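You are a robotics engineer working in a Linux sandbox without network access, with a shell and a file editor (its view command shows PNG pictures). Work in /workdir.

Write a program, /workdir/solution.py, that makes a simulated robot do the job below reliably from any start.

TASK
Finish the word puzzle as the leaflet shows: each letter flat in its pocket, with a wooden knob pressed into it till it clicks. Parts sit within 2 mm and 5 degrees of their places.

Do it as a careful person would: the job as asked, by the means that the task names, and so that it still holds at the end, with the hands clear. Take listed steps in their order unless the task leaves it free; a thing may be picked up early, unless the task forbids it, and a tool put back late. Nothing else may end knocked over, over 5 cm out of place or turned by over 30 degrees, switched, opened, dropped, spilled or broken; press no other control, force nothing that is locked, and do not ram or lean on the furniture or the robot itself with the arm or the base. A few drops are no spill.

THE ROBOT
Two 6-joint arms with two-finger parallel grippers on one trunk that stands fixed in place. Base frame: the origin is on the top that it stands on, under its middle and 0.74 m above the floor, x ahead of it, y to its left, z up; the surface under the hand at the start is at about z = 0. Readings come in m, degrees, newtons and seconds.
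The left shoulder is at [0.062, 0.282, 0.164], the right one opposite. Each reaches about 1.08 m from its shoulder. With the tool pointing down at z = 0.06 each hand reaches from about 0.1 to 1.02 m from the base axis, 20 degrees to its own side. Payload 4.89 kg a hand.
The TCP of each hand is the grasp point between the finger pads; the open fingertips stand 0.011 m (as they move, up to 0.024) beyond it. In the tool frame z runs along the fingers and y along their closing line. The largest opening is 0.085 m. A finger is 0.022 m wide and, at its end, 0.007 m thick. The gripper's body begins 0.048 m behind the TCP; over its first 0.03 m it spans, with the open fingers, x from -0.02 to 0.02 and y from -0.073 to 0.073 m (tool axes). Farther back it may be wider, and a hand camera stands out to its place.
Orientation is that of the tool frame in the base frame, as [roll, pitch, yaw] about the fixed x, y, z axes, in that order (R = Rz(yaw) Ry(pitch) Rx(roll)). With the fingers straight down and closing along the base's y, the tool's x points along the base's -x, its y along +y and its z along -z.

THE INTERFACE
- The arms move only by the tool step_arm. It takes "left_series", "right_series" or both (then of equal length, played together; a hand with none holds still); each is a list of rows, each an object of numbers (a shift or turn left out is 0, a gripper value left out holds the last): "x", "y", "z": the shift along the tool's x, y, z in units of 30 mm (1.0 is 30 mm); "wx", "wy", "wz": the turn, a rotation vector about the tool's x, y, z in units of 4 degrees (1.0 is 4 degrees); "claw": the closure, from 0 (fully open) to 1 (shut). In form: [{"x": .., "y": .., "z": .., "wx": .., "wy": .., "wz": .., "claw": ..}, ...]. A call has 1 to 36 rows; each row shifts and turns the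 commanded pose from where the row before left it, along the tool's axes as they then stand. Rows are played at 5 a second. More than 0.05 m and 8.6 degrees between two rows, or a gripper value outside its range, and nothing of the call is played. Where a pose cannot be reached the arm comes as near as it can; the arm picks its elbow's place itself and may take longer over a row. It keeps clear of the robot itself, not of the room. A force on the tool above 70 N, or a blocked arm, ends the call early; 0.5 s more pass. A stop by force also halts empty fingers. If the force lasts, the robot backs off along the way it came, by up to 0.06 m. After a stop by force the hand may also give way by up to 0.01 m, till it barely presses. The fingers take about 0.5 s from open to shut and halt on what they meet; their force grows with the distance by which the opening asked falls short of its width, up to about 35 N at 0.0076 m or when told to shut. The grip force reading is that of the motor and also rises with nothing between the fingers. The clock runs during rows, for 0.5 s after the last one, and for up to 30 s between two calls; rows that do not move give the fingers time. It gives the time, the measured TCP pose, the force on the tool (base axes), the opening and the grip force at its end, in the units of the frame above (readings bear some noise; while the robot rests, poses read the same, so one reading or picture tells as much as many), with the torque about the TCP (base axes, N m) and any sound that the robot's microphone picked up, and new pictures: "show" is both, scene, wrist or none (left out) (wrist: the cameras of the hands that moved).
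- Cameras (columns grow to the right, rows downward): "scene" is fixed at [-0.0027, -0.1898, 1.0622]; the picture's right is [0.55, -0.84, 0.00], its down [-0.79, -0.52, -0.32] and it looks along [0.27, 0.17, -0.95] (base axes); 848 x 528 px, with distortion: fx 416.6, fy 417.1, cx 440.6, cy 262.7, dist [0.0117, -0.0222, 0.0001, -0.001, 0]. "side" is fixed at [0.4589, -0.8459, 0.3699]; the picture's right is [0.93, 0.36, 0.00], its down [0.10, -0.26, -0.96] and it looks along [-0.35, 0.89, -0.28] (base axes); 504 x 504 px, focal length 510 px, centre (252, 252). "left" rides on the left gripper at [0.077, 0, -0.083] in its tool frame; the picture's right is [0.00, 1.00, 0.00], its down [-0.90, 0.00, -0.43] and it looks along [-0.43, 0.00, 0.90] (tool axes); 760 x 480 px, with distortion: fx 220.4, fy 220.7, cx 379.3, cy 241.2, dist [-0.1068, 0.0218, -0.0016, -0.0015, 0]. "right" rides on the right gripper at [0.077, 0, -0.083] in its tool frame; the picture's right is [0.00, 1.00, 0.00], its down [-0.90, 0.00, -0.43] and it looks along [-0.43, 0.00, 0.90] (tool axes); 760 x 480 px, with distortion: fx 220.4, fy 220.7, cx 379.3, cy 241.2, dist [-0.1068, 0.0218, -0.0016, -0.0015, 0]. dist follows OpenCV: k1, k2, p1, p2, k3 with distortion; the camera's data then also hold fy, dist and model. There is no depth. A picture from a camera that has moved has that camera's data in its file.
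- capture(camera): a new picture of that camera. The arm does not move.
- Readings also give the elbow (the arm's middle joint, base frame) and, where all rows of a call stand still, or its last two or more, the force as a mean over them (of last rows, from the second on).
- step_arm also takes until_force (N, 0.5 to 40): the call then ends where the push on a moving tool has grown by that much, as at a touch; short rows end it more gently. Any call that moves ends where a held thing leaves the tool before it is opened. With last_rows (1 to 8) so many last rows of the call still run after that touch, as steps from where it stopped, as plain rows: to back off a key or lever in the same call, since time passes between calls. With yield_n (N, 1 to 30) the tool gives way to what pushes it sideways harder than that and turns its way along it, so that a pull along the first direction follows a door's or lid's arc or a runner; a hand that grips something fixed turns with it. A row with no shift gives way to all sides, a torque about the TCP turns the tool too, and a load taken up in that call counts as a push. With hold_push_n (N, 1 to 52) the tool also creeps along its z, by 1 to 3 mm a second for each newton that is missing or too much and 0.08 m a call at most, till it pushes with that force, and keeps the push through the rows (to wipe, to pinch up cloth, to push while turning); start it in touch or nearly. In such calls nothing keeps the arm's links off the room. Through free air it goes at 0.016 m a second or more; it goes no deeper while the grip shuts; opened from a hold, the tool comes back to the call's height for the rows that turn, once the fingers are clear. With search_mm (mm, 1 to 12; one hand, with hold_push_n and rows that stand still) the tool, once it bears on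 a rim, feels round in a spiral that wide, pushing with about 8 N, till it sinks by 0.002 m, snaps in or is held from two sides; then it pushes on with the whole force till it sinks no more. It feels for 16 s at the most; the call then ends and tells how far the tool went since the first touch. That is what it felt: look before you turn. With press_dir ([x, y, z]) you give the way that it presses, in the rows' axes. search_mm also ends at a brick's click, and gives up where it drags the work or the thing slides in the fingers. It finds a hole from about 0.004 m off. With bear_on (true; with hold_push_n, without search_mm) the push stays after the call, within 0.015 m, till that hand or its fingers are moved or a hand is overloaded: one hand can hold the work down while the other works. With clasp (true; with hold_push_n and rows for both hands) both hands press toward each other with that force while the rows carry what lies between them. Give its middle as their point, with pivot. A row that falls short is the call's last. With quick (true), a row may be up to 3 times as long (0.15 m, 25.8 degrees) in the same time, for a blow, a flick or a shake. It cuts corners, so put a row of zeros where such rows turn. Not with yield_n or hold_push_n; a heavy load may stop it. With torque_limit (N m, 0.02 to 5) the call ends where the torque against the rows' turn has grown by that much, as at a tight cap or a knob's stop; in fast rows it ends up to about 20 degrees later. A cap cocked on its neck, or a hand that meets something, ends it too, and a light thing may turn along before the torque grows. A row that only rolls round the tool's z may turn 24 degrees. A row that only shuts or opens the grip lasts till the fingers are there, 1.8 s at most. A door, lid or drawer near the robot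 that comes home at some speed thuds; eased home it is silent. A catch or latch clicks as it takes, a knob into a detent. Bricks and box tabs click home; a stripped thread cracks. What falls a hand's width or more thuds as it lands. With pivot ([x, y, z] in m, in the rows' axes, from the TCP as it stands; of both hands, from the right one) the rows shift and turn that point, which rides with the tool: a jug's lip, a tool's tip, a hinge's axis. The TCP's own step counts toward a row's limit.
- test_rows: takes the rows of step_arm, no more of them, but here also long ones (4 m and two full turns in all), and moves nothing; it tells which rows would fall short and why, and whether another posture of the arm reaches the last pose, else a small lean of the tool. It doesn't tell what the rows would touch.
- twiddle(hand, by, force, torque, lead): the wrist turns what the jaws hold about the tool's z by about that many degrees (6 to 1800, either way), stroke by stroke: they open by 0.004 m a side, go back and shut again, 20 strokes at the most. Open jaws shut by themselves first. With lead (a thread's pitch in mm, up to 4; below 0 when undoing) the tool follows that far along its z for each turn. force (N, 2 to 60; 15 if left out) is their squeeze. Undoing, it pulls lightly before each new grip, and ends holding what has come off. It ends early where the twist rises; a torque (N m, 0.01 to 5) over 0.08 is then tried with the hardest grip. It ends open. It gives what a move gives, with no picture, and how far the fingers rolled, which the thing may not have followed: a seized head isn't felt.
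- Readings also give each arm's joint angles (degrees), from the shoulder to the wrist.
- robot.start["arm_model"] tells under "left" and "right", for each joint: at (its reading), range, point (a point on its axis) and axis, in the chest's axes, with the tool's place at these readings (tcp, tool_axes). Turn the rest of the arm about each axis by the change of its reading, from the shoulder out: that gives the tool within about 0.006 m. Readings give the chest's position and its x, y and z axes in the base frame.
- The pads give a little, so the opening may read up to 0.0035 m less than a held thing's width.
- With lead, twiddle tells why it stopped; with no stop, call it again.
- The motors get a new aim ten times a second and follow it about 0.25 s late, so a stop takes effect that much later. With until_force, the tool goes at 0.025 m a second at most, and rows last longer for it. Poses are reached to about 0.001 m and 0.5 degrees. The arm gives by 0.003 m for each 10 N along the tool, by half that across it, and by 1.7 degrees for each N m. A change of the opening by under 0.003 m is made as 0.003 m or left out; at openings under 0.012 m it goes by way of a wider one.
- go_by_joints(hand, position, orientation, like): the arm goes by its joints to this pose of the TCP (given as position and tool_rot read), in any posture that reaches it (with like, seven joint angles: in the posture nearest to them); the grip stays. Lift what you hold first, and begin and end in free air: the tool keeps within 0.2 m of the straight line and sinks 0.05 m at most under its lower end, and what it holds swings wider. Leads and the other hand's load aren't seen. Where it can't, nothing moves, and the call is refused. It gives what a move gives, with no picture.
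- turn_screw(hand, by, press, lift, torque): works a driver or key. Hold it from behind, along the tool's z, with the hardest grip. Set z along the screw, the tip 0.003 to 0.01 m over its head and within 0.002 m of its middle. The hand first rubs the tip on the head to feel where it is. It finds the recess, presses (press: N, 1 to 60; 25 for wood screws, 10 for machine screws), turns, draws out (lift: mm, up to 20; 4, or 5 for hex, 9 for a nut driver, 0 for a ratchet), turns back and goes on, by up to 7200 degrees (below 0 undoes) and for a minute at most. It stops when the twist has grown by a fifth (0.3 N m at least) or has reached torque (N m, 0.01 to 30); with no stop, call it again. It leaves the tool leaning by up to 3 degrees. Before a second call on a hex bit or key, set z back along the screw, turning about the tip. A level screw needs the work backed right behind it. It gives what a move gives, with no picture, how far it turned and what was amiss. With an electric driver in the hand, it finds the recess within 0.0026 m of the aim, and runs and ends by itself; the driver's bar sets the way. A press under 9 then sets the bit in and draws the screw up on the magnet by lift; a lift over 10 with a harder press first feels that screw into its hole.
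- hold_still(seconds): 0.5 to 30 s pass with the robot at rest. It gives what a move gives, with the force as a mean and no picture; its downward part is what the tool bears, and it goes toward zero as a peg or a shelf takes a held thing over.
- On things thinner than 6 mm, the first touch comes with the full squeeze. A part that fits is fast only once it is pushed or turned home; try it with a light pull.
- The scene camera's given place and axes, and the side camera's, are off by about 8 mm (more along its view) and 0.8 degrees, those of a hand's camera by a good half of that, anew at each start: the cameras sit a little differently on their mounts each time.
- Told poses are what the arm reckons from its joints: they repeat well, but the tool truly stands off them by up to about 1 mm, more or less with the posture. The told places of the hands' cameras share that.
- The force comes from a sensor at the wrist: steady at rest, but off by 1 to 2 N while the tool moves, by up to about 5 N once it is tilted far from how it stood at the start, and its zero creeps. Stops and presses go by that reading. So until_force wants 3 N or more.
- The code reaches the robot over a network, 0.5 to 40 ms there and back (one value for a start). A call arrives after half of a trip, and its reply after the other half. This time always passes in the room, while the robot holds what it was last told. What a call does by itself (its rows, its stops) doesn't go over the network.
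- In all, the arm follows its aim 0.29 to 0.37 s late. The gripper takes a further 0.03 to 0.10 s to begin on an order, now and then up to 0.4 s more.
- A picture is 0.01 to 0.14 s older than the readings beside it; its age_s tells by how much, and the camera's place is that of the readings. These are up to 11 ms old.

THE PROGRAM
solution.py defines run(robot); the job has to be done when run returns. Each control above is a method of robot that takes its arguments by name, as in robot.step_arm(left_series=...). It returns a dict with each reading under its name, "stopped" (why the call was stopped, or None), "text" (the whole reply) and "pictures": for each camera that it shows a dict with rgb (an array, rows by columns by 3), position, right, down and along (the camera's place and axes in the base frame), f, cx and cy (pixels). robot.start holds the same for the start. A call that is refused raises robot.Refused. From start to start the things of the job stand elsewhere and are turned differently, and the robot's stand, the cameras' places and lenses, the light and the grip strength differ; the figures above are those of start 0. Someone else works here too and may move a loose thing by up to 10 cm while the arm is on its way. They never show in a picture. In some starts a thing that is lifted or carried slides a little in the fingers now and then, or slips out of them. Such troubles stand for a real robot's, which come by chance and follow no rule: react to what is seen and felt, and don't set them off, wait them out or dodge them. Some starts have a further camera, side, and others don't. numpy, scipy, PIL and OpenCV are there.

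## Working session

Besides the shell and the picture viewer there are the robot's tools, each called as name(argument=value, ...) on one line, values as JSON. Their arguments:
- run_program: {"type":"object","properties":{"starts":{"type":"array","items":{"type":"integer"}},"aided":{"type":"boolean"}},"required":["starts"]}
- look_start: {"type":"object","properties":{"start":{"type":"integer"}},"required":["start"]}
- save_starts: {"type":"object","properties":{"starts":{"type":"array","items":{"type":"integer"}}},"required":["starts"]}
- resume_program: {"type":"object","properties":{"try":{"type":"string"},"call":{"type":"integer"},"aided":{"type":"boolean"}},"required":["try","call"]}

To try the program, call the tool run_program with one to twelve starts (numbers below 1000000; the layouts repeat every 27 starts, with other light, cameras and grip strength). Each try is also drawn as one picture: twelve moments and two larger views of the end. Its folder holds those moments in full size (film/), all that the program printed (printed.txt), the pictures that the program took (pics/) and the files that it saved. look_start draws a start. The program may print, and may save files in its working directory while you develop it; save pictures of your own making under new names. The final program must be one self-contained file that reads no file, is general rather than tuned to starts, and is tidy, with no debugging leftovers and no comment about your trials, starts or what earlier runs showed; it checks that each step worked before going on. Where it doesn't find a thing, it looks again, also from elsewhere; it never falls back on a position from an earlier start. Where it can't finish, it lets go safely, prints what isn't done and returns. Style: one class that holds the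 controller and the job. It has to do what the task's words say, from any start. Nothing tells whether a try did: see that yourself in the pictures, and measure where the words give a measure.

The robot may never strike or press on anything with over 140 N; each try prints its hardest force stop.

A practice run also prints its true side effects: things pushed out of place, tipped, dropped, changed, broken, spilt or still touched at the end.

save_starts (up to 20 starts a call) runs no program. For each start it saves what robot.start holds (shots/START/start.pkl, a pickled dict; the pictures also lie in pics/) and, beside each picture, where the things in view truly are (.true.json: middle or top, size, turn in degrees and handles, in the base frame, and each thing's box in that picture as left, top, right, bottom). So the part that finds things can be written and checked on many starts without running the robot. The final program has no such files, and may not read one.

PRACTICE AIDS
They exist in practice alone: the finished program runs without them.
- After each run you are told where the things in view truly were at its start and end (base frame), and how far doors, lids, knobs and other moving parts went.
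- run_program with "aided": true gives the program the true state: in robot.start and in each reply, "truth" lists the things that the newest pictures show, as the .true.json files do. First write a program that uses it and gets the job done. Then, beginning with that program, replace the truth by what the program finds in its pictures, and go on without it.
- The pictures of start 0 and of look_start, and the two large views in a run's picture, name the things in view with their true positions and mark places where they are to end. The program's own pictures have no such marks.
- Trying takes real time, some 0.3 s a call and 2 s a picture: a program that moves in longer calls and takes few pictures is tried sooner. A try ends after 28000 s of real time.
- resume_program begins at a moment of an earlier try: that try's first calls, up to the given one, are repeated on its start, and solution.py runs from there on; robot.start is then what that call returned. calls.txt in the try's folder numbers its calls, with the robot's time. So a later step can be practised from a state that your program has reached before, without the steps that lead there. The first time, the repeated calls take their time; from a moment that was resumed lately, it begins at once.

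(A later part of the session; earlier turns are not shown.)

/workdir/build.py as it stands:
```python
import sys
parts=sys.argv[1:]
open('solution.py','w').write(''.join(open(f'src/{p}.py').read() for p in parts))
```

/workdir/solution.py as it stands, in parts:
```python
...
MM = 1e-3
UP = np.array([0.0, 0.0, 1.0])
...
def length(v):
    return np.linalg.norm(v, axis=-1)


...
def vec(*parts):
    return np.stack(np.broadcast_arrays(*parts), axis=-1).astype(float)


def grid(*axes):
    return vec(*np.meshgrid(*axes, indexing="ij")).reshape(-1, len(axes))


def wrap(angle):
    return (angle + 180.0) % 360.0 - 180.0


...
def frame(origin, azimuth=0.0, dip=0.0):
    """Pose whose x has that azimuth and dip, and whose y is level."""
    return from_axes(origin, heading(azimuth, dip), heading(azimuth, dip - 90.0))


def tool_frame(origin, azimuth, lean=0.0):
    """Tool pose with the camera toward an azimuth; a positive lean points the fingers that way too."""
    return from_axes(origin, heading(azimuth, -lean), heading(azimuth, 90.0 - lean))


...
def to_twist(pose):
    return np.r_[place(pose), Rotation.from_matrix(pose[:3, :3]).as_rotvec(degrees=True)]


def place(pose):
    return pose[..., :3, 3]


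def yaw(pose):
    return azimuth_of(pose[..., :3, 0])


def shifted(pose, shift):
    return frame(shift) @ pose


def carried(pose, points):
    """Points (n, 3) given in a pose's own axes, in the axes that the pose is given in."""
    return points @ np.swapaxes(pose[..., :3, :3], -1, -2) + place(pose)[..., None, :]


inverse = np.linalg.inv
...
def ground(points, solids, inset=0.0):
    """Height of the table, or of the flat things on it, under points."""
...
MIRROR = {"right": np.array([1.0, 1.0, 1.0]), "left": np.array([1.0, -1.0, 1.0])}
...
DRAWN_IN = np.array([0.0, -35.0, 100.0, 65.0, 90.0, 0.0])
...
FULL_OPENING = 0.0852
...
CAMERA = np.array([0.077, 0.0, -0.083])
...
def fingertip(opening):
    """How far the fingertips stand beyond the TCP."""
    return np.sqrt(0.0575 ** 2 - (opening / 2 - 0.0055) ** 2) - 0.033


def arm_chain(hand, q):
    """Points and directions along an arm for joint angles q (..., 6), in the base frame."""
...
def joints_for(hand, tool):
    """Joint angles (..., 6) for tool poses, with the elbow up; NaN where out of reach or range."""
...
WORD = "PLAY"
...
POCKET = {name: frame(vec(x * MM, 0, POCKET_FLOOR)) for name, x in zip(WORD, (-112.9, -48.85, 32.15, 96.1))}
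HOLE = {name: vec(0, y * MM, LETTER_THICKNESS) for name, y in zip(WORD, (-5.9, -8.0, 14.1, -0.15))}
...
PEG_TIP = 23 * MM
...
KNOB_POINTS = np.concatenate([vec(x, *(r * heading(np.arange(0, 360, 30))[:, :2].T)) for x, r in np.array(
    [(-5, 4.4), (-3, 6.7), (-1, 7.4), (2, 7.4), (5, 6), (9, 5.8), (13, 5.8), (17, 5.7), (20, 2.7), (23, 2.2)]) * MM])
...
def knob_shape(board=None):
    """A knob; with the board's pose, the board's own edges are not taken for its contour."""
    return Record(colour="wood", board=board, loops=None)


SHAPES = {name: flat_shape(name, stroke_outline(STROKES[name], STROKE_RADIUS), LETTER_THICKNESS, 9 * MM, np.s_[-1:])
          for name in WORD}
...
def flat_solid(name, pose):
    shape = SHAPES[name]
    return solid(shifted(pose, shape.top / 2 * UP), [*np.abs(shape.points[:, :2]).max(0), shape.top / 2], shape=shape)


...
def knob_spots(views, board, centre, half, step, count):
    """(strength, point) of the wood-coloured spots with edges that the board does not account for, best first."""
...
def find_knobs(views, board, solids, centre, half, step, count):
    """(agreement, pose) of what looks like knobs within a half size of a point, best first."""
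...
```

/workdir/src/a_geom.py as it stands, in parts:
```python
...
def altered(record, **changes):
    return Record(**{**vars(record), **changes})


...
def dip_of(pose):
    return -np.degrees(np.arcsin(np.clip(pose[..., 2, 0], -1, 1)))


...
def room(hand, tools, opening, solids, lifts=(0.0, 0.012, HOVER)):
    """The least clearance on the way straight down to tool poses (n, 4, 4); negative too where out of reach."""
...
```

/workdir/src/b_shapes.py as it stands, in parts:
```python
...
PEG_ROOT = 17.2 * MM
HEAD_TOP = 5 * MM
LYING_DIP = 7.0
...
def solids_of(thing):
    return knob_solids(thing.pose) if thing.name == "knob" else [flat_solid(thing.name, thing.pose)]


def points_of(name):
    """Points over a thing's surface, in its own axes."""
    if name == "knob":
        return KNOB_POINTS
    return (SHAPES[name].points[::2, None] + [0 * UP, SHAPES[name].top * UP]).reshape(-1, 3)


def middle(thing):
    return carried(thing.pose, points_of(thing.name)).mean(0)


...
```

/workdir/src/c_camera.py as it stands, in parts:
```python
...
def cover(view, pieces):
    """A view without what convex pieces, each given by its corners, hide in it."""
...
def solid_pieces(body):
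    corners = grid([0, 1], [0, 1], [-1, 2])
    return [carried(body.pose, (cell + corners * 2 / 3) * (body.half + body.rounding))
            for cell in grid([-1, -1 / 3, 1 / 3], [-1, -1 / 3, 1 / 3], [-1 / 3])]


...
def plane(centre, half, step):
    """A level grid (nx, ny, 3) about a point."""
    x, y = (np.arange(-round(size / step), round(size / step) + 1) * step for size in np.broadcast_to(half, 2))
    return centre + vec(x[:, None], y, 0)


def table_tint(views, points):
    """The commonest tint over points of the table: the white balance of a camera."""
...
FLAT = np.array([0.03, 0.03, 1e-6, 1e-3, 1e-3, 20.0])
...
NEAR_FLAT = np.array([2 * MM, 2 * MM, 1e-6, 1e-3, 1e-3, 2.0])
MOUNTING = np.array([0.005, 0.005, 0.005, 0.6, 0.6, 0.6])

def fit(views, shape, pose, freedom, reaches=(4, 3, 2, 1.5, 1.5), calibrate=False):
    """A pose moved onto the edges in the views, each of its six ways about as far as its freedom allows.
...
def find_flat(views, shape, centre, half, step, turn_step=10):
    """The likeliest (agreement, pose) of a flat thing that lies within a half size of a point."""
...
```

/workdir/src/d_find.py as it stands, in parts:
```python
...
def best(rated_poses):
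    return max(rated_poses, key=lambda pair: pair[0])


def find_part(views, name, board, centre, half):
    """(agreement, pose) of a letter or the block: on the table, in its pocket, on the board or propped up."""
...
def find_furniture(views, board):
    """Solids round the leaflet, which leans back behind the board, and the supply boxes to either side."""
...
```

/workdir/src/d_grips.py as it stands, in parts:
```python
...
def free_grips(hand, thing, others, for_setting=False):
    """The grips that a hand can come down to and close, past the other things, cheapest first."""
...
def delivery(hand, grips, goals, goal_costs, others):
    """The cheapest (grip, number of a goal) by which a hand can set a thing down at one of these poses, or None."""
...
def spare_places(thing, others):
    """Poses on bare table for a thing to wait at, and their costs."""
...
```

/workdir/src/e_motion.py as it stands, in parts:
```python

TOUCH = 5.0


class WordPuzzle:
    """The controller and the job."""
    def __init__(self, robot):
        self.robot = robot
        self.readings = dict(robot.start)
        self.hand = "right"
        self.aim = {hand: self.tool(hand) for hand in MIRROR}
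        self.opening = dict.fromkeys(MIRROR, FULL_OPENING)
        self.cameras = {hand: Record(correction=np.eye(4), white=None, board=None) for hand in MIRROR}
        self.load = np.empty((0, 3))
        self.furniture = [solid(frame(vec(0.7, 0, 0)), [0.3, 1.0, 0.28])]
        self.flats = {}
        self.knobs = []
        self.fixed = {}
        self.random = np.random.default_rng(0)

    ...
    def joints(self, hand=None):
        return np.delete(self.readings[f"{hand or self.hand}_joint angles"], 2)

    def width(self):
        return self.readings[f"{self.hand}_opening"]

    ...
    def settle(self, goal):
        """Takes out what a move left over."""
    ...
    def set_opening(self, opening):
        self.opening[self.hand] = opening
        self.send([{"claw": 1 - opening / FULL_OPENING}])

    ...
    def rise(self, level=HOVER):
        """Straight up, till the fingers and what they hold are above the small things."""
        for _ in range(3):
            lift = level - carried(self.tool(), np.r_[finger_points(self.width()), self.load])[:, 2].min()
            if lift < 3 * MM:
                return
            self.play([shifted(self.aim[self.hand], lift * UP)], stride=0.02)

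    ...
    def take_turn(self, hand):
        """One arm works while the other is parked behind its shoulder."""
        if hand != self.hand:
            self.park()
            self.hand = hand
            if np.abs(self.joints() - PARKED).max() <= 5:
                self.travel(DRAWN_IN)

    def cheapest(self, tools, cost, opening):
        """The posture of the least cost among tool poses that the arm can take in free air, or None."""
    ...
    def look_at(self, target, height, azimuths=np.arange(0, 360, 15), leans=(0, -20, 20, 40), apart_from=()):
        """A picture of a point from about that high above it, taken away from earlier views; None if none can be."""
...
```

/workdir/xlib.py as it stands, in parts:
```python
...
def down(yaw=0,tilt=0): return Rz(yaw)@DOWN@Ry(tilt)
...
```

```bash
cd /workdir && cat > src/f_job.py <<'E'

    def close_views(self, target, count=3, height=0.135):
        views = []
        for _ in range(count):
            views += filter(None, [self.look_at(target + self.random.normal(size=3) * 4 * MM, height, apart_from=views)])
        return views

    def wide_views(self, again=False):
        """Pictures of the whole table: from set places at first, from nearer and elsewhere when looking again."""
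        if again:
            targets = grid([0.1, 0.36], [-0.2, 0.03, 0.26, 0.47], [0]) + self.random.normal(size=(8, 3)) * [0.03, 0.03, 0]
            return list(filter(None, (self.look_at(target, 0.3) for target in targets)))
        tools = [tool_frame(vec(x, y, z), 180, lean) @ frame(-CAMERA) for x, y, z, lean in SURVEY]
        return [self.picture() for tool in tools if self.travel(joints_for(self.hand, tool))]

    # ------------------------------------------------------------ knowing what lies where

    @property
    def camera(self):
        return self.cameras[self.hand]

    def things(self):
        return [*self.flats.values(), *self.knobs, *self.fixed.values()]

    def level_solids(self, without=None):
        return ([flat_solid(name, self.camera.board) for name in ("board", "base", "stops")]
                + [flat_solid(flat.name, flat.pose) for flat in self.flats.values() if flat is not without])

    def solids(self, without=None):
        knobs = [knob for knob in self.things() if knob.name == "knob" and knob is not without]
        return self.furniture + self.level_solids(without) + [body for knob in knobs for body in solids_of(knob)]

    def board_only(self, view):
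        """A view without the parts that hide some of the board."""
        return cover(view, [carried(thing.pose, points_of(thing.name)) for thing in self.things()])

    def calibrate(self, board):
        """Fits the board's pose and the camera's mounting together, to pictures of the board from all round."""
        views = [self.look_at(place(board) + [0, aside, 0], height, azimuth + np.arange(-30, 31, 15), [lean])
                 for azimuth, aside, height, lean in BOARD_VIEWS]
        views = list(filter(None, views))
        views += self.close_views(place(board), len(BOARD_VIEWS) - len(views), 0.18)
        if self.camera.white is None:
            self.camera.white = table_tint(views, plane(place(board), 0.25, 5 * MM))
        masked, self.camera.correction = [self.board_only(view) for view in views], np.eye(4)
        board = board @ frame(0 * UP)
        if not self.flats:
            board = find_flat(masked[:1], SHAPES["board"], place(board), 0.17, 2.5 * MM, 4)[1]
        for count in range(1, len(masked) + 1):
            board = fit(masked[:count], SHAPES["board"], board, FLAT, (8, 5, 3, 2), calibrate=True)
        board = fit(masked, SHAPES["board"], board, FLAT, (2, 1.5, 1.5), calibrate=True)
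        self.camera.board = board if agreement(masked, SHAPES["board"], board) > 0.7 else None
        return views

    def survey(self):
        """Finds the board, the furniture and all the parts."""
        table = vec(0.25, 0.1, 0)
        for attempt in range(4):
            views = self.wide_views(again=attempt > 0)
            self.camera.white = table_tint(views, plane(table, (0.25, 0.4), 5 * MM))
            score, board = find_flat(views, SHAPES["board"], table, (0.3, 0.45), 4 * MM, 6)
            near_views = self.calibrate(board) if score > 0.4 else []
            if self.camera.board is not None:
                self.furniture = find_furniture(views, self.camera.board)
                self.scan(views + near_views)
                return
        raise RuntimeError("the board is not to be found")

    def scan(self, views):
        """Notes the letters, the block and whatever may be a knob, anywhere on the table."""
        board = self.camera.board
        views = [cover(view, [piece for body in self.furniture for piece in solid_pieces(body)]) for view in views]
        centre = place(board) + [0.03, 0, 0]
        for name in (*WORD, "block"):
            if name not in self.flats:
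                score, pose = find_flat(views, SHAPES[name], centre, 0.25 if name == "block" else (0.34, 0.52), 3 * MM, 6)
                if score > 0.2:
                    self.flats[name] = Record(name=name, pose=pose, fresh=False, seated=False)
        for strength, spot in knob_spots(views, board, self.level_solids(), centre, (0.34, 0.52), 2 * MM):
            if all(length(spot - middle(knob)) > 0.02 for knob in self.knobs):
                self.knobs.append(Record(name="knob", pose=frame(spot - [7 * MM, 0, 0]), fresh=False, rank=strength))

    def inspect(self, centre):
        """Looks closely at the things round a point; those that are not there any more are forgotten."""
        views, board = self.close_views(centre), self.camera.board
        if not views:
            raise RuntimeError("no picture can be taken of a part")
        for flat in list(self.flats.values()):
            away = length((middle(flat) - centre)[:2])
            if away < 0.11 and flat.name not in self.fixed:
                score, pose = find_part(views, flat.name, board, middle(flat), 0.13)
                if score > 0.5:
                    flat.pose, flat.fresh = pose, length((middle(altered(flat, pose=pose)) - centre)[:2]) < 0.04
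                    flat.seated = flat.name in WORD and np.all(np.abs(to_twist(inverse(board @ POCKET[flat.name]) @ pose)) < SEAT)
                elif away < 0.02:
                    del self.flats[flat.name]
        standing = [self.standing_knob(views, flat) for flat in self.flats.values()
                    if flat.seated and flat.fresh and flat.name not in self.fixed]
        standing = [pose for pose in standing if pose is not None]
        views = [cover(view, [carried(pose, KNOB_POINTS) for pose in standing]) for view in views]
        found = [Record(name="knob", pose=pose, rank=1.0)
                 for pose in standing + find_knobs(views, board, self.level_solids(), centre, 0.065)]
        for knob in found:
            knob.fresh = length((middle(knob) - centre)[:2]) < 0.04
        self.knobs = found + [knob for knob in self.knobs if np.abs(middle(knob) - centre)[:2].max() > 0.05
                              and all(length(middle(knob) - middle(new)) > 0.015 for new in found)]

    def hole(self, name):
        letter = self.flats.get(name)
        return carried(letter.pose if letter and letter.seated else self.camera.board @ POCKET[name], HOLE[name][None])[0]

    def standing_knob(self, views, letter):
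        """The pose of a knob that stands in a letter's hole, or None."""
        shape = knob_shape(self.camera.board)
        poses = [fit(views, shape, frame(self.hole(letter.name) + height * UP, 0, 90), STANDING) for height in (PEG_ROOT, PEG_TIP)]
        score, pose = best([(agreement(views, shape, pose), pose) for pose in poses])
        return pose if score > 0.45 else None

    def stands_in(self, knob, name):
        peg = carried(knob.pose, vec([PEG_TIP], 0, 0))[0]
        return dip_of(knob.pose) > 75 and length((peg - self.hole(name))[:2]) < 3 * MM

    def perched(self, knob):
        """Whether a knob lies on the board or on another thing, and not on the table alone."""
        under = ground(carried(knob.pose, vec([0, 9, 20], 0, 0) * MM), self.level_solids(), MM)
        return under.max() > 0 or (knob.rank > 0.9 and abs(dip_of(knob.pose) - LYING_DIP) > 9)

    # ------------------------------------------------------------ planning

    def homes(self, thing):
        """The poses in which a thing is to end; a knob's peg is at the mouth of the next hole."""
        if thing.name in WORD:
            return (self.camera.board @ POCKET[thing.name])[None]
        return frame(self.hole(WORD[len(self.fixed)]) + PEG_TIP * UP, np.arange(0, 360, 15), 90)

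    def way_home(self, thing, others):
        """(grip, goal) by which the right hand can bring a thing straight to its place, or None."""
        goals = self.homes(thing)
        way = delivery("right", free_grips("right", thing, others, for_setting=True), goals, np.zeros(len(goals)), others)
        return way and (way[0], goals[way[1]])

    def way_aside(self, hand, thing, others):
        """(grip, goal) by which a hand can lay a thing on bare table, best where it has a way home from; or None."""
        grips = free_grips(hand, thing, others)
        goals, costs = spare_places(thing, others)
        first = way = delivery(hand, grips, goals, costs, others)
        for _ in range(30):
            if way is None or self.way_home(altered(thing, pose=goals[way[1]]), others):
                break
            costs[(np.abs(wrap(yaw(goals) - yaw(goals[way[1]]))) < 1) & (length(place(goals) - place(goals[way[1]])) < 0.1)] = np.nan
            way = delivery(hand, grips, goals, costs, others)
        way = way or first
        return way and (way[0], goals[way[1]])

    # ------------------------------------------------------------ handling

    def hover_over(self, tool):
        if not self.travel(joints_for(self.hand, shifted(tool, HOVER * UP))):
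            raise RuntimeError("the arm did not get where it was going")

    def approach(self, tool, height):
        """Down to a little over a pose, and exactly there."""
        over = shifted(tool, height * UP)
        self.play([over], stride=0.012, until_force=3 * TOUCH)
        if self.readings["stopped"]:
            raise RuntimeError("the hand met something on its way down")
        self.settle(over)

    def shape_of(self, thing):
        return knob_shape(self.camera.board) if thing.name == "knob" else SHAPES[thing.name]

    def take(self, thing, grip):
        """Checks from above that a thing is still there, grips it and lifts it."""
        for other in self.things():
            other.fresh = False
        self.opening[self.hand] = grip.opening
        self.hover_over(grip.tool)
        views, shape = [self.picture()], self.shape_of(thing)
        pose = fit(views, shape, thing.pose, NEAR_LYING if thing.name == "knob" else NEAR_FLAT, (3, 2, 1.5))
        if agreement(views, shape, pose) < 0.4:
            raise RuntimeError("a part is not where it was")
        tool = shifted(pose @ inverse(grip.held), (place(thing.pose) - place(pose))[2] * UP)
        self.approach(tool, 0.02)
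        short = self.lower(tool)
        if short > 2.5 * MM:
            raise RuntimeError("the fingers came down on something")
        if self.readings["stopped"]:
            self.play([shifted(self.tool(), 0.8 * MM * UP)])
        self.set_opening(0.0)
        self.held = Record(thing=thing, grip=grip, source=self.tool(), pose=inverse(self.tool()) @ pose)
        self.held.pose[1, 3] = grip.held[1, 3]
        self.load = carried(self.held.pose, points_of(thing.name))
        if abs(self.width() - grip.width) > 4.5 * MM:
            raise RuntimeError("the grip is not the one planned")
        self.rise()

    def look_in_hand(self):
        """Measures how the held thing sits in the fingers; gives the picture."""
        held, view = self.held, self.picture()
        shape, tool = self.shape_of(held.thing), self.tool()
        if self.width() < 6 * MM:
            raise RuntimeError("a part has slipped out")
        near = fit([view], shape, tool @ held.pose, HELD[held.thing.name == "knob"], (3, 2, 1.5, 1.5))
        far = fit([view], shape, tool @ held.pose, 5 * HELD[held.thing.name == "knob"], (8, 6, 4, 3, 2, 1.5, 1.5))
        score, held.thing.pose = best([(agreement([view], shape, near), near), (agreement([view], shape, far) - 0.1, far)])
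        held.pose = inverse(tool) @ held.thing.pose
        if score < 0.35:
            raise RuntimeError("a part has shifted in the fingers")
        return view

    def let_go(self):
        self.held.thing.pose = self.tool() @ self.held.pose
        self.set_opening(min(max(self.held.grip.opening, self.width() + 4 * MM), FULL_OPENING))
        self.held, self.load = None, np.empty((0, 3))
        self.rise()

    def set_down(self, tool):
        self.hover_over(tool)
        self.lower(shifted(tool, -4 * MM * UP))
        self.let_go()

    def aim_home(self, goal):
        """The tool pose that brings the held thing to a pose given in the board's axes, measured from right above."""
        self.hover_over(self.camera.board @ goal @ inverse(self.held.pose))
        view = self.board_only(self.look_in_hand())
        self.camera.board = fit([view], SHAPES["board"], self.camera.board, BOARD_PLAY, (3, 2, 1.5))
        tool = self.camera.board @ goal @ inverse(self.held.pose)
        if room(self.hand, shifted(tool, 6 * MM * UP)[None], self.held.grip.opening, self.solids(self.held.thing))[0] < -2 * MM:
            raise RuntimeError("a part sits badly in the fingers")
        return tool

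    def lay_in(self, name):
        """Lowers the held letter into its pocket, and lets go only if it has gone in."""
        for x, y in ((0, 0), (0, 0), (1, 0), (-1, 0), (0, 1), (0, -1)):
            tool = self.aim_home(POCKET[name] @ frame(vec(x, y, 0) * MM))
            self.approach(tool, 0.011)
            if self.lower(shifted(tool, -2 * MM * UP)) < 5.7 * MM:
                return self.let_go()
            self.rise()
        raise RuntimeError(f"the {name} does not go into its pocket")

    def stand_in(self, goal):
        """Feels the held knob's peg into the hole and leaves it standing there."""
        tool = self.aim_home(inverse(self.camera.board) @ goal)
        self.approach(tool, 6 * MM)
        self.lower(shifted(tool, -4 * MM * UP))
        self.send([{}] * 5, hold_push_n=12, search_mm=4, press_dir=(-self.tool()[2, :3]).tolist())
        self.aim[self.hand] = self.tool()
        self.let_go()

    def press(self, knob, name):
        """Presses a standing knob home with the shut fingertips; tells whether it clicked or went all the way down."""
        top = self.hole(name) + (PEG_ROOT + HEAD_TOP) * UP
        top[:2] = place(knob.pose)[:2]
        tools = tool_frame(top, np.arange(0, 360, 15)) @ frame(-fingertip(0.0) * UP)
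        self.opening[self.hand], knob.fresh = 0.0, False
        hovers = shifted(tools[room(self.hand, tools, 0.0, self.solids(knob)) > 0], HOVER * UP)
        posture = self.cheapest(hovers, np.zeros(len(hovers)), 0.0)
        if posture is None or not self.travel(posture):
            raise RuntimeError("there is no room to press a knob")
        tool = shifted(arm_chain(self.hand, posture).tool, -HOVER * UP)
        self.approach(tool, 0.011)
        clicked = False
        self.lower(shifted(tool, -3 * MM * UP))
        for force in (22, 36, 52):
            clicked |= "snap" in str(self.send([{}] * 8, hold_push_n=force).get("heard"))
            proud = place(self.tool())[2] - place(tool)[2]
            if clicked or proud < MM:
                break
        self.aim[self.hand] = self.tool()
        self.rise()
        return clicked or abs(proud) < 1.5 * MM

    # ------------------------------------------------------------ the job

    def put_aside(self, thing):
        """Lays a thing on bare table: with the right hand, else with the left, else after making room round it."""
        others = self.solids(thing)
        way = self.way_aside(self.hand, thing, others)
        if way:
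            self.take(thing, way[0])
            return self.set_down(way[1] @ inverse(way[0].held))
        if self.hand == "right" and self.way_aside("left", thing, others):
            return self.hand_over(thing)
        neighbours = [other for other in [*self.flats.values(), *self.knobs] if other is not thing and other.name != "block"
                      and not getattr(other, "seated", False) and length(middle(other) - middle(thing)) < 0.08]
        for other in sorted(neighbours, key=lambda other: length(middle(other) - middle(thing))):
            if self.way_aside(self.hand, other, self.solids(other)):
                return self.put_aside(other)
        thing.fresh = False
        raise RuntimeError("no grip can be had on a part")

    def hand_over(self, thing):
        """Has the left hand bring a thing to where the right one can take it."""
        board, centre = self.camera.board, middle(thing)
        self.take_turn("left")
        if self.camera.board is None:
            self.calibrate(board)
        if self.camera.board is None:
            raise RuntimeError("the left camera does not make out the board")
        thing.fresh = False
        self.inspect(centre)
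        alike = [other for other in self.things() if other.name == thing.name and other.fresh]
        if alike:
            self.put_aside(min(alike, key=lambda other: length(middle(other) - centre)))

    def next_thing(self, name):
        """What has to be dealt with next for a letter to lie in its pocket with a knob in it; None if it is lost."""
        letter = self.flats.get(name)
        if letter is None:
            return None
        if not letter.seated:
            in_the_way = [knob for knob in self.knobs if self.perched(knob) and (
                length(middle(knob) - middle(letter)) < 0.06 or length(middle(knob) - self.hole(name)) < 0.1)]
            return (in_the_way + [letter])[0]
        return max(self.knobs, default=None, key=lambda knob: knob.rank + 2 * self.stands_in(knob, name)
                   + (length(middle(knob) - self.hole(name)) < 0.05) + 0.5 * knob.fresh)

    def step(self, name):
        """Takes one step toward a letter's lying in its pocket with a knob pressed into it."""
        self.take_turn("right")
        thing = self.next_thing(name)
        if thing is None:
            return self.scan(self.wide_views(again=True))
        if not thing.fresh:
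            return self.inspect(middle(thing))
        seated = self.flats[name].seated
        if thing.name == "knob" and seated and self.stands_in(thing, name):
            if self.press(thing, name):
                self.knobs = [knob for knob in self.knobs if knob is not thing]
                self.fixed[name] = altered(thing, pose=frame(self.hole(name) + PEG_ROOT * UP, 0, 90))
            return None
        ready = thing.name == name or (seated and not self.perched(thing))
        way = ready and self.way_home(thing, self.solids(thing))
        if not way:
            return self.put_aside(thing)
        self.take(thing, way[0])
        return self.lay_in(name) if thing.name == name else self.stand_in(way[1])

    def recover(self):
        """After a setback: puts back what the hand holds, and clears the hand from the table."""
        if self.held is not None and self.width() > 6 * MM and place(self.tool())[2] > place(self.held.source)[2] + 3 * MM:
            self.rise()
            self.travel(joints_for(self.hand, shifted(self.held.source, HOVER * UP)))
            self.lower(shifted(self.tool(), (place(self.held.source) - place(self.tool()))[2] * UP))
        if self.held is not None:
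            self.let_go()
        self.rise()

    def work(self):
        for hand in MIRROR:
            self.hand = hand
            self.rise(0.33)
            if hand == "right":
                self.travel(DRAWN_IN)
        self.take_turn("right")
        self.survey()
        for name in WORD:
            for _ in range(40):
                try:
                    self.step(name)
                except RuntimeError as setback:
                    print(f"Setback at the {name}: {setback}.")
                    self.recover()
                if name in self.fixed:
                    break
            else:
                raise RuntimeError(f"too many setbacks at the {name}")

    def run(self):
        try:
            self.work()
        except (RuntimeError, self.robot.Refused) as trouble:
            self.recover()
            print(f"Not finished, as {trouble}. Still to do: {', '.join(name for name in WORD if name not in self.fixed)}.")
        self.rise(0.15)


def run(robot):
    WordPuzzle(robot).run()
E
python - <<'E'
f='/workdir/src/e_motion.py'
s=open(f).read()
s=s.replace('''TOUCH = 5.0
''','''# ---------------------------------------------------------------- the job

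TOUCH = 5.0
SEAT = np.array([2.5 * MM, 2.5 * MM, 2 * MM, 2.5, 2.5, 4.0])
SURVEY = [(0.2, -0.17, 0.41, 12), (0.2, 0.08, 0.41, 12), (0.2, 0.31, 0.41, 12),
          (0.3, 0.31, 0.44, -30), (0.33, 0.08, 0.46, -30), (0.3, -0.17, 0.44, -30)]
BOARD_VIEWS = [(180, 0.06, 0.16, 0), (180, -0.06, 0.16, 0), (90, -0.03, 0.2, 0), (0, 0.0, 0.19, 20), (-60, 0.03, 0.2, 0)]
''')
s=s.replace('''        self.load = np.empty((0, 3))
''','''        self.held = None
        self.load = np.empty((0, 3))
''',1)
open(f,'w').write(s)
f='/workdir/src/c_camera.py'
s=open(f).read()
s=s.replace('''MOUNTING =''','''NEAR_LYING = np.array([0.7 * MM, 0.7 * MM, 0.05 * MM, 1e-3, 0.2, 3.0])
STANDING = np.array([2 * MM, 0.5 * MM, 0.5 * MM, 1e-3, 3.0, 3.0])
BOARD_PLAY = np.array([0.2 * MM, 0.2 * MM, 1e-6, 1e-3, 1e-3, 0.1])
HELD = np.array([[MM, MM, 0.1 * MM, 0.3, 0.3, 2.0], [0.3 * MM, 0.3 * MM, 0.1 * MM, 1e-3, 0.5, 1.0]])
MOUNTING =''')
open(f,'w').write(s)
f='/workdir/src/f_job.py'
s=open(f).read()
s=s.replace('HELD[held.thing.name == "knob"]','HELD[int(held.thing.name == "knob")]').replace("        board = board @ frame(0 * UP)\n","")
open(f,'w').write(s)
E
cat > src/dev_log.py <<'E'


import pickle,builtins,time,traceback,sys
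_log=open('log.txt','w')
def print(*a): builtins.print(*a,file=_log,flush=True)
np.set_printoptions(precision=1,suppress=True,linewidth=200)
COL=dict(P='red l',L='yellow l',A='green l',Y='blue l',knob='wooden knob',block='block')
def _d(name,pose): return f"{name}({place(pose)[0]*1e3:.1f},{place(pose)[1]*1e3:.1f},{place(pose)[2]*1e3:.1f} y{yaw(pose):.1f} d{dip_of(pose):.1f}"+(f" r{np.degrees(np.arcsin(pose[2,1])):.1f})" if name!='knob' else ')')
_agreement=agreement
class Dev(WordPuzzle):
    n=0; truth=None; depth=0
    def err(self,name,pose):
        if not self.truth: return ''
        c=carried(pose,np.array([[dict(P=.0149,L=.01385,knob=.009).get(name,0),0,0 if name=='knob' else .0055]]))[0]
        T=[t for t in self.truth if COL[name] in t['name'] and (name=='block' or 'block' not in t['name'])]
        if not T: return '[no truth]'
        t=min(T,key=lambda t:length(c-t['centre']))
        return f"[err {(c-t['centre'])*1e3} tyaw {t['yaw']} tilt {t['tilt']}]"
    def picture(self):
        cap=self.robot.capture; box={}
        class R:
            def capture(s,**k): box['o']=cap(**k); return box['o']
        rob,self.robot=self.robot,R()
        try: v=super().picture()
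        finally: self.robot=rob
        o=box['o']; self.truth=o.get('truth') or None
        pic=dict(o['pictures'][self.hand]); pic['rgb']=cv2.imencode('.png',pic['rgb'])[1]
        pickle.dump(dict(pic=pic,tool=self.tool(),w=self.width(),hand=self.hand,tag=sys._getframe(1).f_code.co_name,truth=self.truth,q=self.joints(),camera=self.camera,flats=self.flats,knobs=self.knobs,fixed=self.fixed,furniture=self.furniture,held=self.held),open(f'v_{self.n:03d}.pkl','wb')); self.n+=1
        return v
    def send(self,rows,**k):
        r=super().send(rows,**k)
        if r['stopped'] or r.get('heard') or 'hold_push_n' in k:
            print('    send',{a:b for a,b in k.items() if a!='press_dir'},'|',str(r['stopped'])[:150],'|',r.get('heard'),place(self.tool())*1e3,'w%.1f'%(self.width()*1e3),r[self.hand+'_wrist_force'],{a:b for a,b in r.items() if a not in self.robot.start and a not in('stopped','heard','text','truth','pictures')} or '')
        return r
    def play(self,path,*a,**k):
        r=super().play(path,*a,**k)
        if not r and not self.readings['stopped']: print('    ASTRAY',to_twist(inverse(path[-1])@self.tool())*[1e3,1e3,1e3,1,1,1],self.joints())
        return r
    def travel(self,goal):
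        r=super().travel(goal)
        if not r: print('    travel failed',goal)
        return r
    def calibrate(self,board):
        v=super().calibrate(board); b=self.camera.board
        print('calibrate',self.hand,len(v),b is not None and _d('B',b),to_twist(self.camera.correction)*[1e3,1e3,1e3,1,1,1]); return v
    def scan(self,views):
        super().scan(views)
        print('scan',len(views),*[_d(t.name,t.pose) for t in self.flats.values()],*[f"k{middle(k)*1e3}{k.rank:.2f}" for k in self.knobs],'furn',*[place(b.pose)*100 for b in self.furniture])
    def inspect(self,c):
        n=self.n; old=list(self.knobs); super().inspect(c)
        print(f"inspect {c*1e3} v{n}-{self.n-1} t{self.readings['time_s']}")
        for t in self.things():
            if t.fresh or (t.name=='knob' and not any(t is o for o in old) and not any(t is o for o in self.fixed.values())): print('   ',_d(t.name,t.pose),'seated' if getattr(t,'seated',0) else '',self.err(t.name,t.pose))
    def take(self,thing,grip):
        print('take',self.hand,_d(thing.name,thing.pose),f"az{yaw(grip.tool):.0f} lean{-dip_of(grip.tool):.0f} w{grip.width*1e3:.1f} open{grip.opening*1e3:.1f} cost{grip.cost:.1f} v{self.n}")
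        super().take(thing,grip); print('    holds w%.1f'%(self.width()*1e3),to_twist(inverse(grip.held)@self.held.pose)*[1e3,1e3,1e3,1,1,1])
    def lower(self,goal):
        r=super().lower(goal); print('    lower short %.1f'%(r*1e3),sys._getframe(1).f_code.co_name); return r
    def look_in_hand(self):
        p=self.held.pose
        try: return super().look_in_hand()
        finally: print(f'    in hand v{self.n-1} w{self.width()*1e3:.1f}',to_twist(inverse(p)@self.held.pose)*[1e3,1e3,1e3,1,1,1],_d(self.held.thing.name,self.held.thing.pose),self.err(self.held.thing.name,self.held.thing.pose))
    def aim_home(self,goal):
        b=self.camera.board; t=super().aim_home(goal); print('    board',to_twist(inverse(b)@self.camera.board)[[0,1,5]]*[1e3,1e3,1],f"az{yaw(t):.0f} lean{-dip_of(t):.0f}",place(t)*1e3); return t
    def press(self,knob,name):
        print('press',name); r=super().press(knob,name); print('PRESSED',name,r,self.readings['time_s']); return r
def agreement(views,shape,pose):
    a=_agreement(views,shape,pose); f=sys._getframe(1).f_code.co_name
    if f in('take','look_in_hand','calibrate') or (f=='<listcomp>' and sys._getframe(2).f_code.co_name=='standing_knob') or f=='standing_knob': print(f'      agree {f} {a:.2f}')
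    return a
def run(robot):
    c=Dev(robot); t=time.process_time()
    try: c.run()
    except Exception: print(traceback.format_exc()); builtins.print('CRASH',traceback.format_exc()[-300:])
    builtins.print('done',''.join(c.fixed),'t',c.readings['time_s'],'pics',c.n,'cpu %.0f'%(time.process_time()-t))
E
cat > mk.sh <<'E'
#!/bin/bash
cd /workdir && python build.py a_geom b_shapes c_camera d_find d_grips e_motion f_job "$@" && python -c "import solution"
E
chmod +x mk.sh; ./mk.sh dev_log; python -m pyflakes solution.py 2>&1 | head; python --version
```

```text
python3.13: No module named pyflakes
Python 3.13.15
```

run_program(starts=[3,2], aided=true)

```text
start 3: the program ran to its end; ended at 336 s after 236 calls; force stops 0; side effects: none; picture: runs/014_start3/film.png
truly, at the start (base frame, m): red letter middle [0.257, -0.151, 0.006], turned -160.0 degrees; yellow letter middle [0.08, 0.091, 0.006], turned 55.0 degrees; green letter middle [0.277, 0.281, 0.006], turned 115.0 degrees; blue letter middle [0.363, -0.173, 0.006], turned 82.0 degrees; wooden knob middle [0.405, 0.19, 0.006], turned 147.0 degrees; wooden knob middle [0.166, -0.187, 0.006], turned -50.0 degrees; wooden knob middle [0.408, 0.036, 0.006], turned 40.0 degrees; wooden knob middle [0.331, 0.214, 0.006], turned -31.0 degrees; leaflet middle [0.585, 0.008, 0.133], turned -98.0 degrees; brown supply box middle [0.57, 0.58, 0.05], turned -85.0 degrees; white supply box middle [0.3, 0.56, 0.028], turned -87.0 degrees; knob block middle [0.375, 0.063, 0.009], turned -85.0 degrees; white supply box middle [0.56, -0.47, 0.05], turned -92.0 degrees
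truly, at the end (base frame, m): red letter middle [0.215, 0.158, 0.011], turned -91.0 degrees; yellow letter middle [0.08, 0.091, 0.006], turned 55.0 degrees; green letter middle [0.277, 0.281, 0.006], turned 115.0 degrees; blue letter middle [0.363, -0.173, 0.006], turned 82.0 degrees; wooden knob middle [0.405, 0.19, 0.006], turned 147.0 degrees; wooden knob middle [0.166, -0.187, 0.006], turned -50.0 degrees; wooden knob middle [0.408, 0.036, 0.006], turned 40.0 degrees; wooden knob middle [0.331, 0.214, 0.006], turned -31.0 degrees; leaflet middle [0.585, 0.008, 0.133], turned -98.0 degrees; knob block middle [0.375, 0.063, 0.009], turned -85.0 degrees; puzzle board middle [0.215, 0.06, 0.006], turned -90.0 degrees; brown supply box middle [0.31, -0.44, 0.028], turned -94.0 degrees; white supply box middle [0.56, -0.47, 0.05], turned -92.0 degrees
done  t 336.0 pics 91 cpu 69

start 2: the program ran to its end; ended at 819 s after 515 calls; force stops 0; side effects: none; picture: runs/014_start2/film.png
truly, at the start (base frame, m): red letter middle [0.046, -0.095, 0.006], turned -77.0 degrees; yellow letter middle [0.083, 0.203, 0.006], turned 25.0 degrees; green letter middle [0.287, 0.325, 0.006], turned 72.0 degrees; blue letter middle [0.378, -0.126, 0.006], turned -7.0 degrees; wooden knob middle [0.103, -0.118, 0.006], turned -122.0 degrees; wooden knob middle [0.365, 0.214, 0.006], turned -136.0 degrees; wooden knob middle [0.399, 0.043, 0.006], turned -82.0 degrees; wooden knob middle [0.399, 0.141, 0.006], turned -26.0 degrees; leaflet middle [0.572, 0.09, 0.133], turned -83.0 degrees; brown supply box middle [0.57, 0.58, 0.05], turned -85.0 degrees; knob block middle [0.335, 0.06, 0.009], turned -90.0 degrees
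truly, at the end (base frame, m): red letter middle [0.214, 0.159, 0.011], turned -90.0 degrees; yellow letter middle [0.214, 0.097, 0.011], turned -90.0 degrees; green letter middle [0.213, 0.029, 0.011], turned -90.0 degrees; blue letter middle [0.378, -0.126, 0.006], turned -7.0 degrees; wooden knob middle [0.208, 0.174, 0.024], turned -105.0 degrees; wooden knob middle [0.205, 0.111, 0.024], turned 32.0 degrees; wooden knob middle [0.399, 0.043, 0.006], turned -82.0 degrees; wooden knob middle [0.291, -0.15, 0.007], turned 92.0 degrees; puzzle board middle [0.214, 0.061, 0.006], turned -90.0 degrees; knob block middle [0.335, 0.06, 0.009], turned -90.0 degrees; brown supply box middle [0.31, -0.44, 0.028], turned -94.0 degrees; leaflet middle [0.572, 0.09, 0.133], turned -83.0 degrees
done PL t 819.4 pics 145 cpu 60
```

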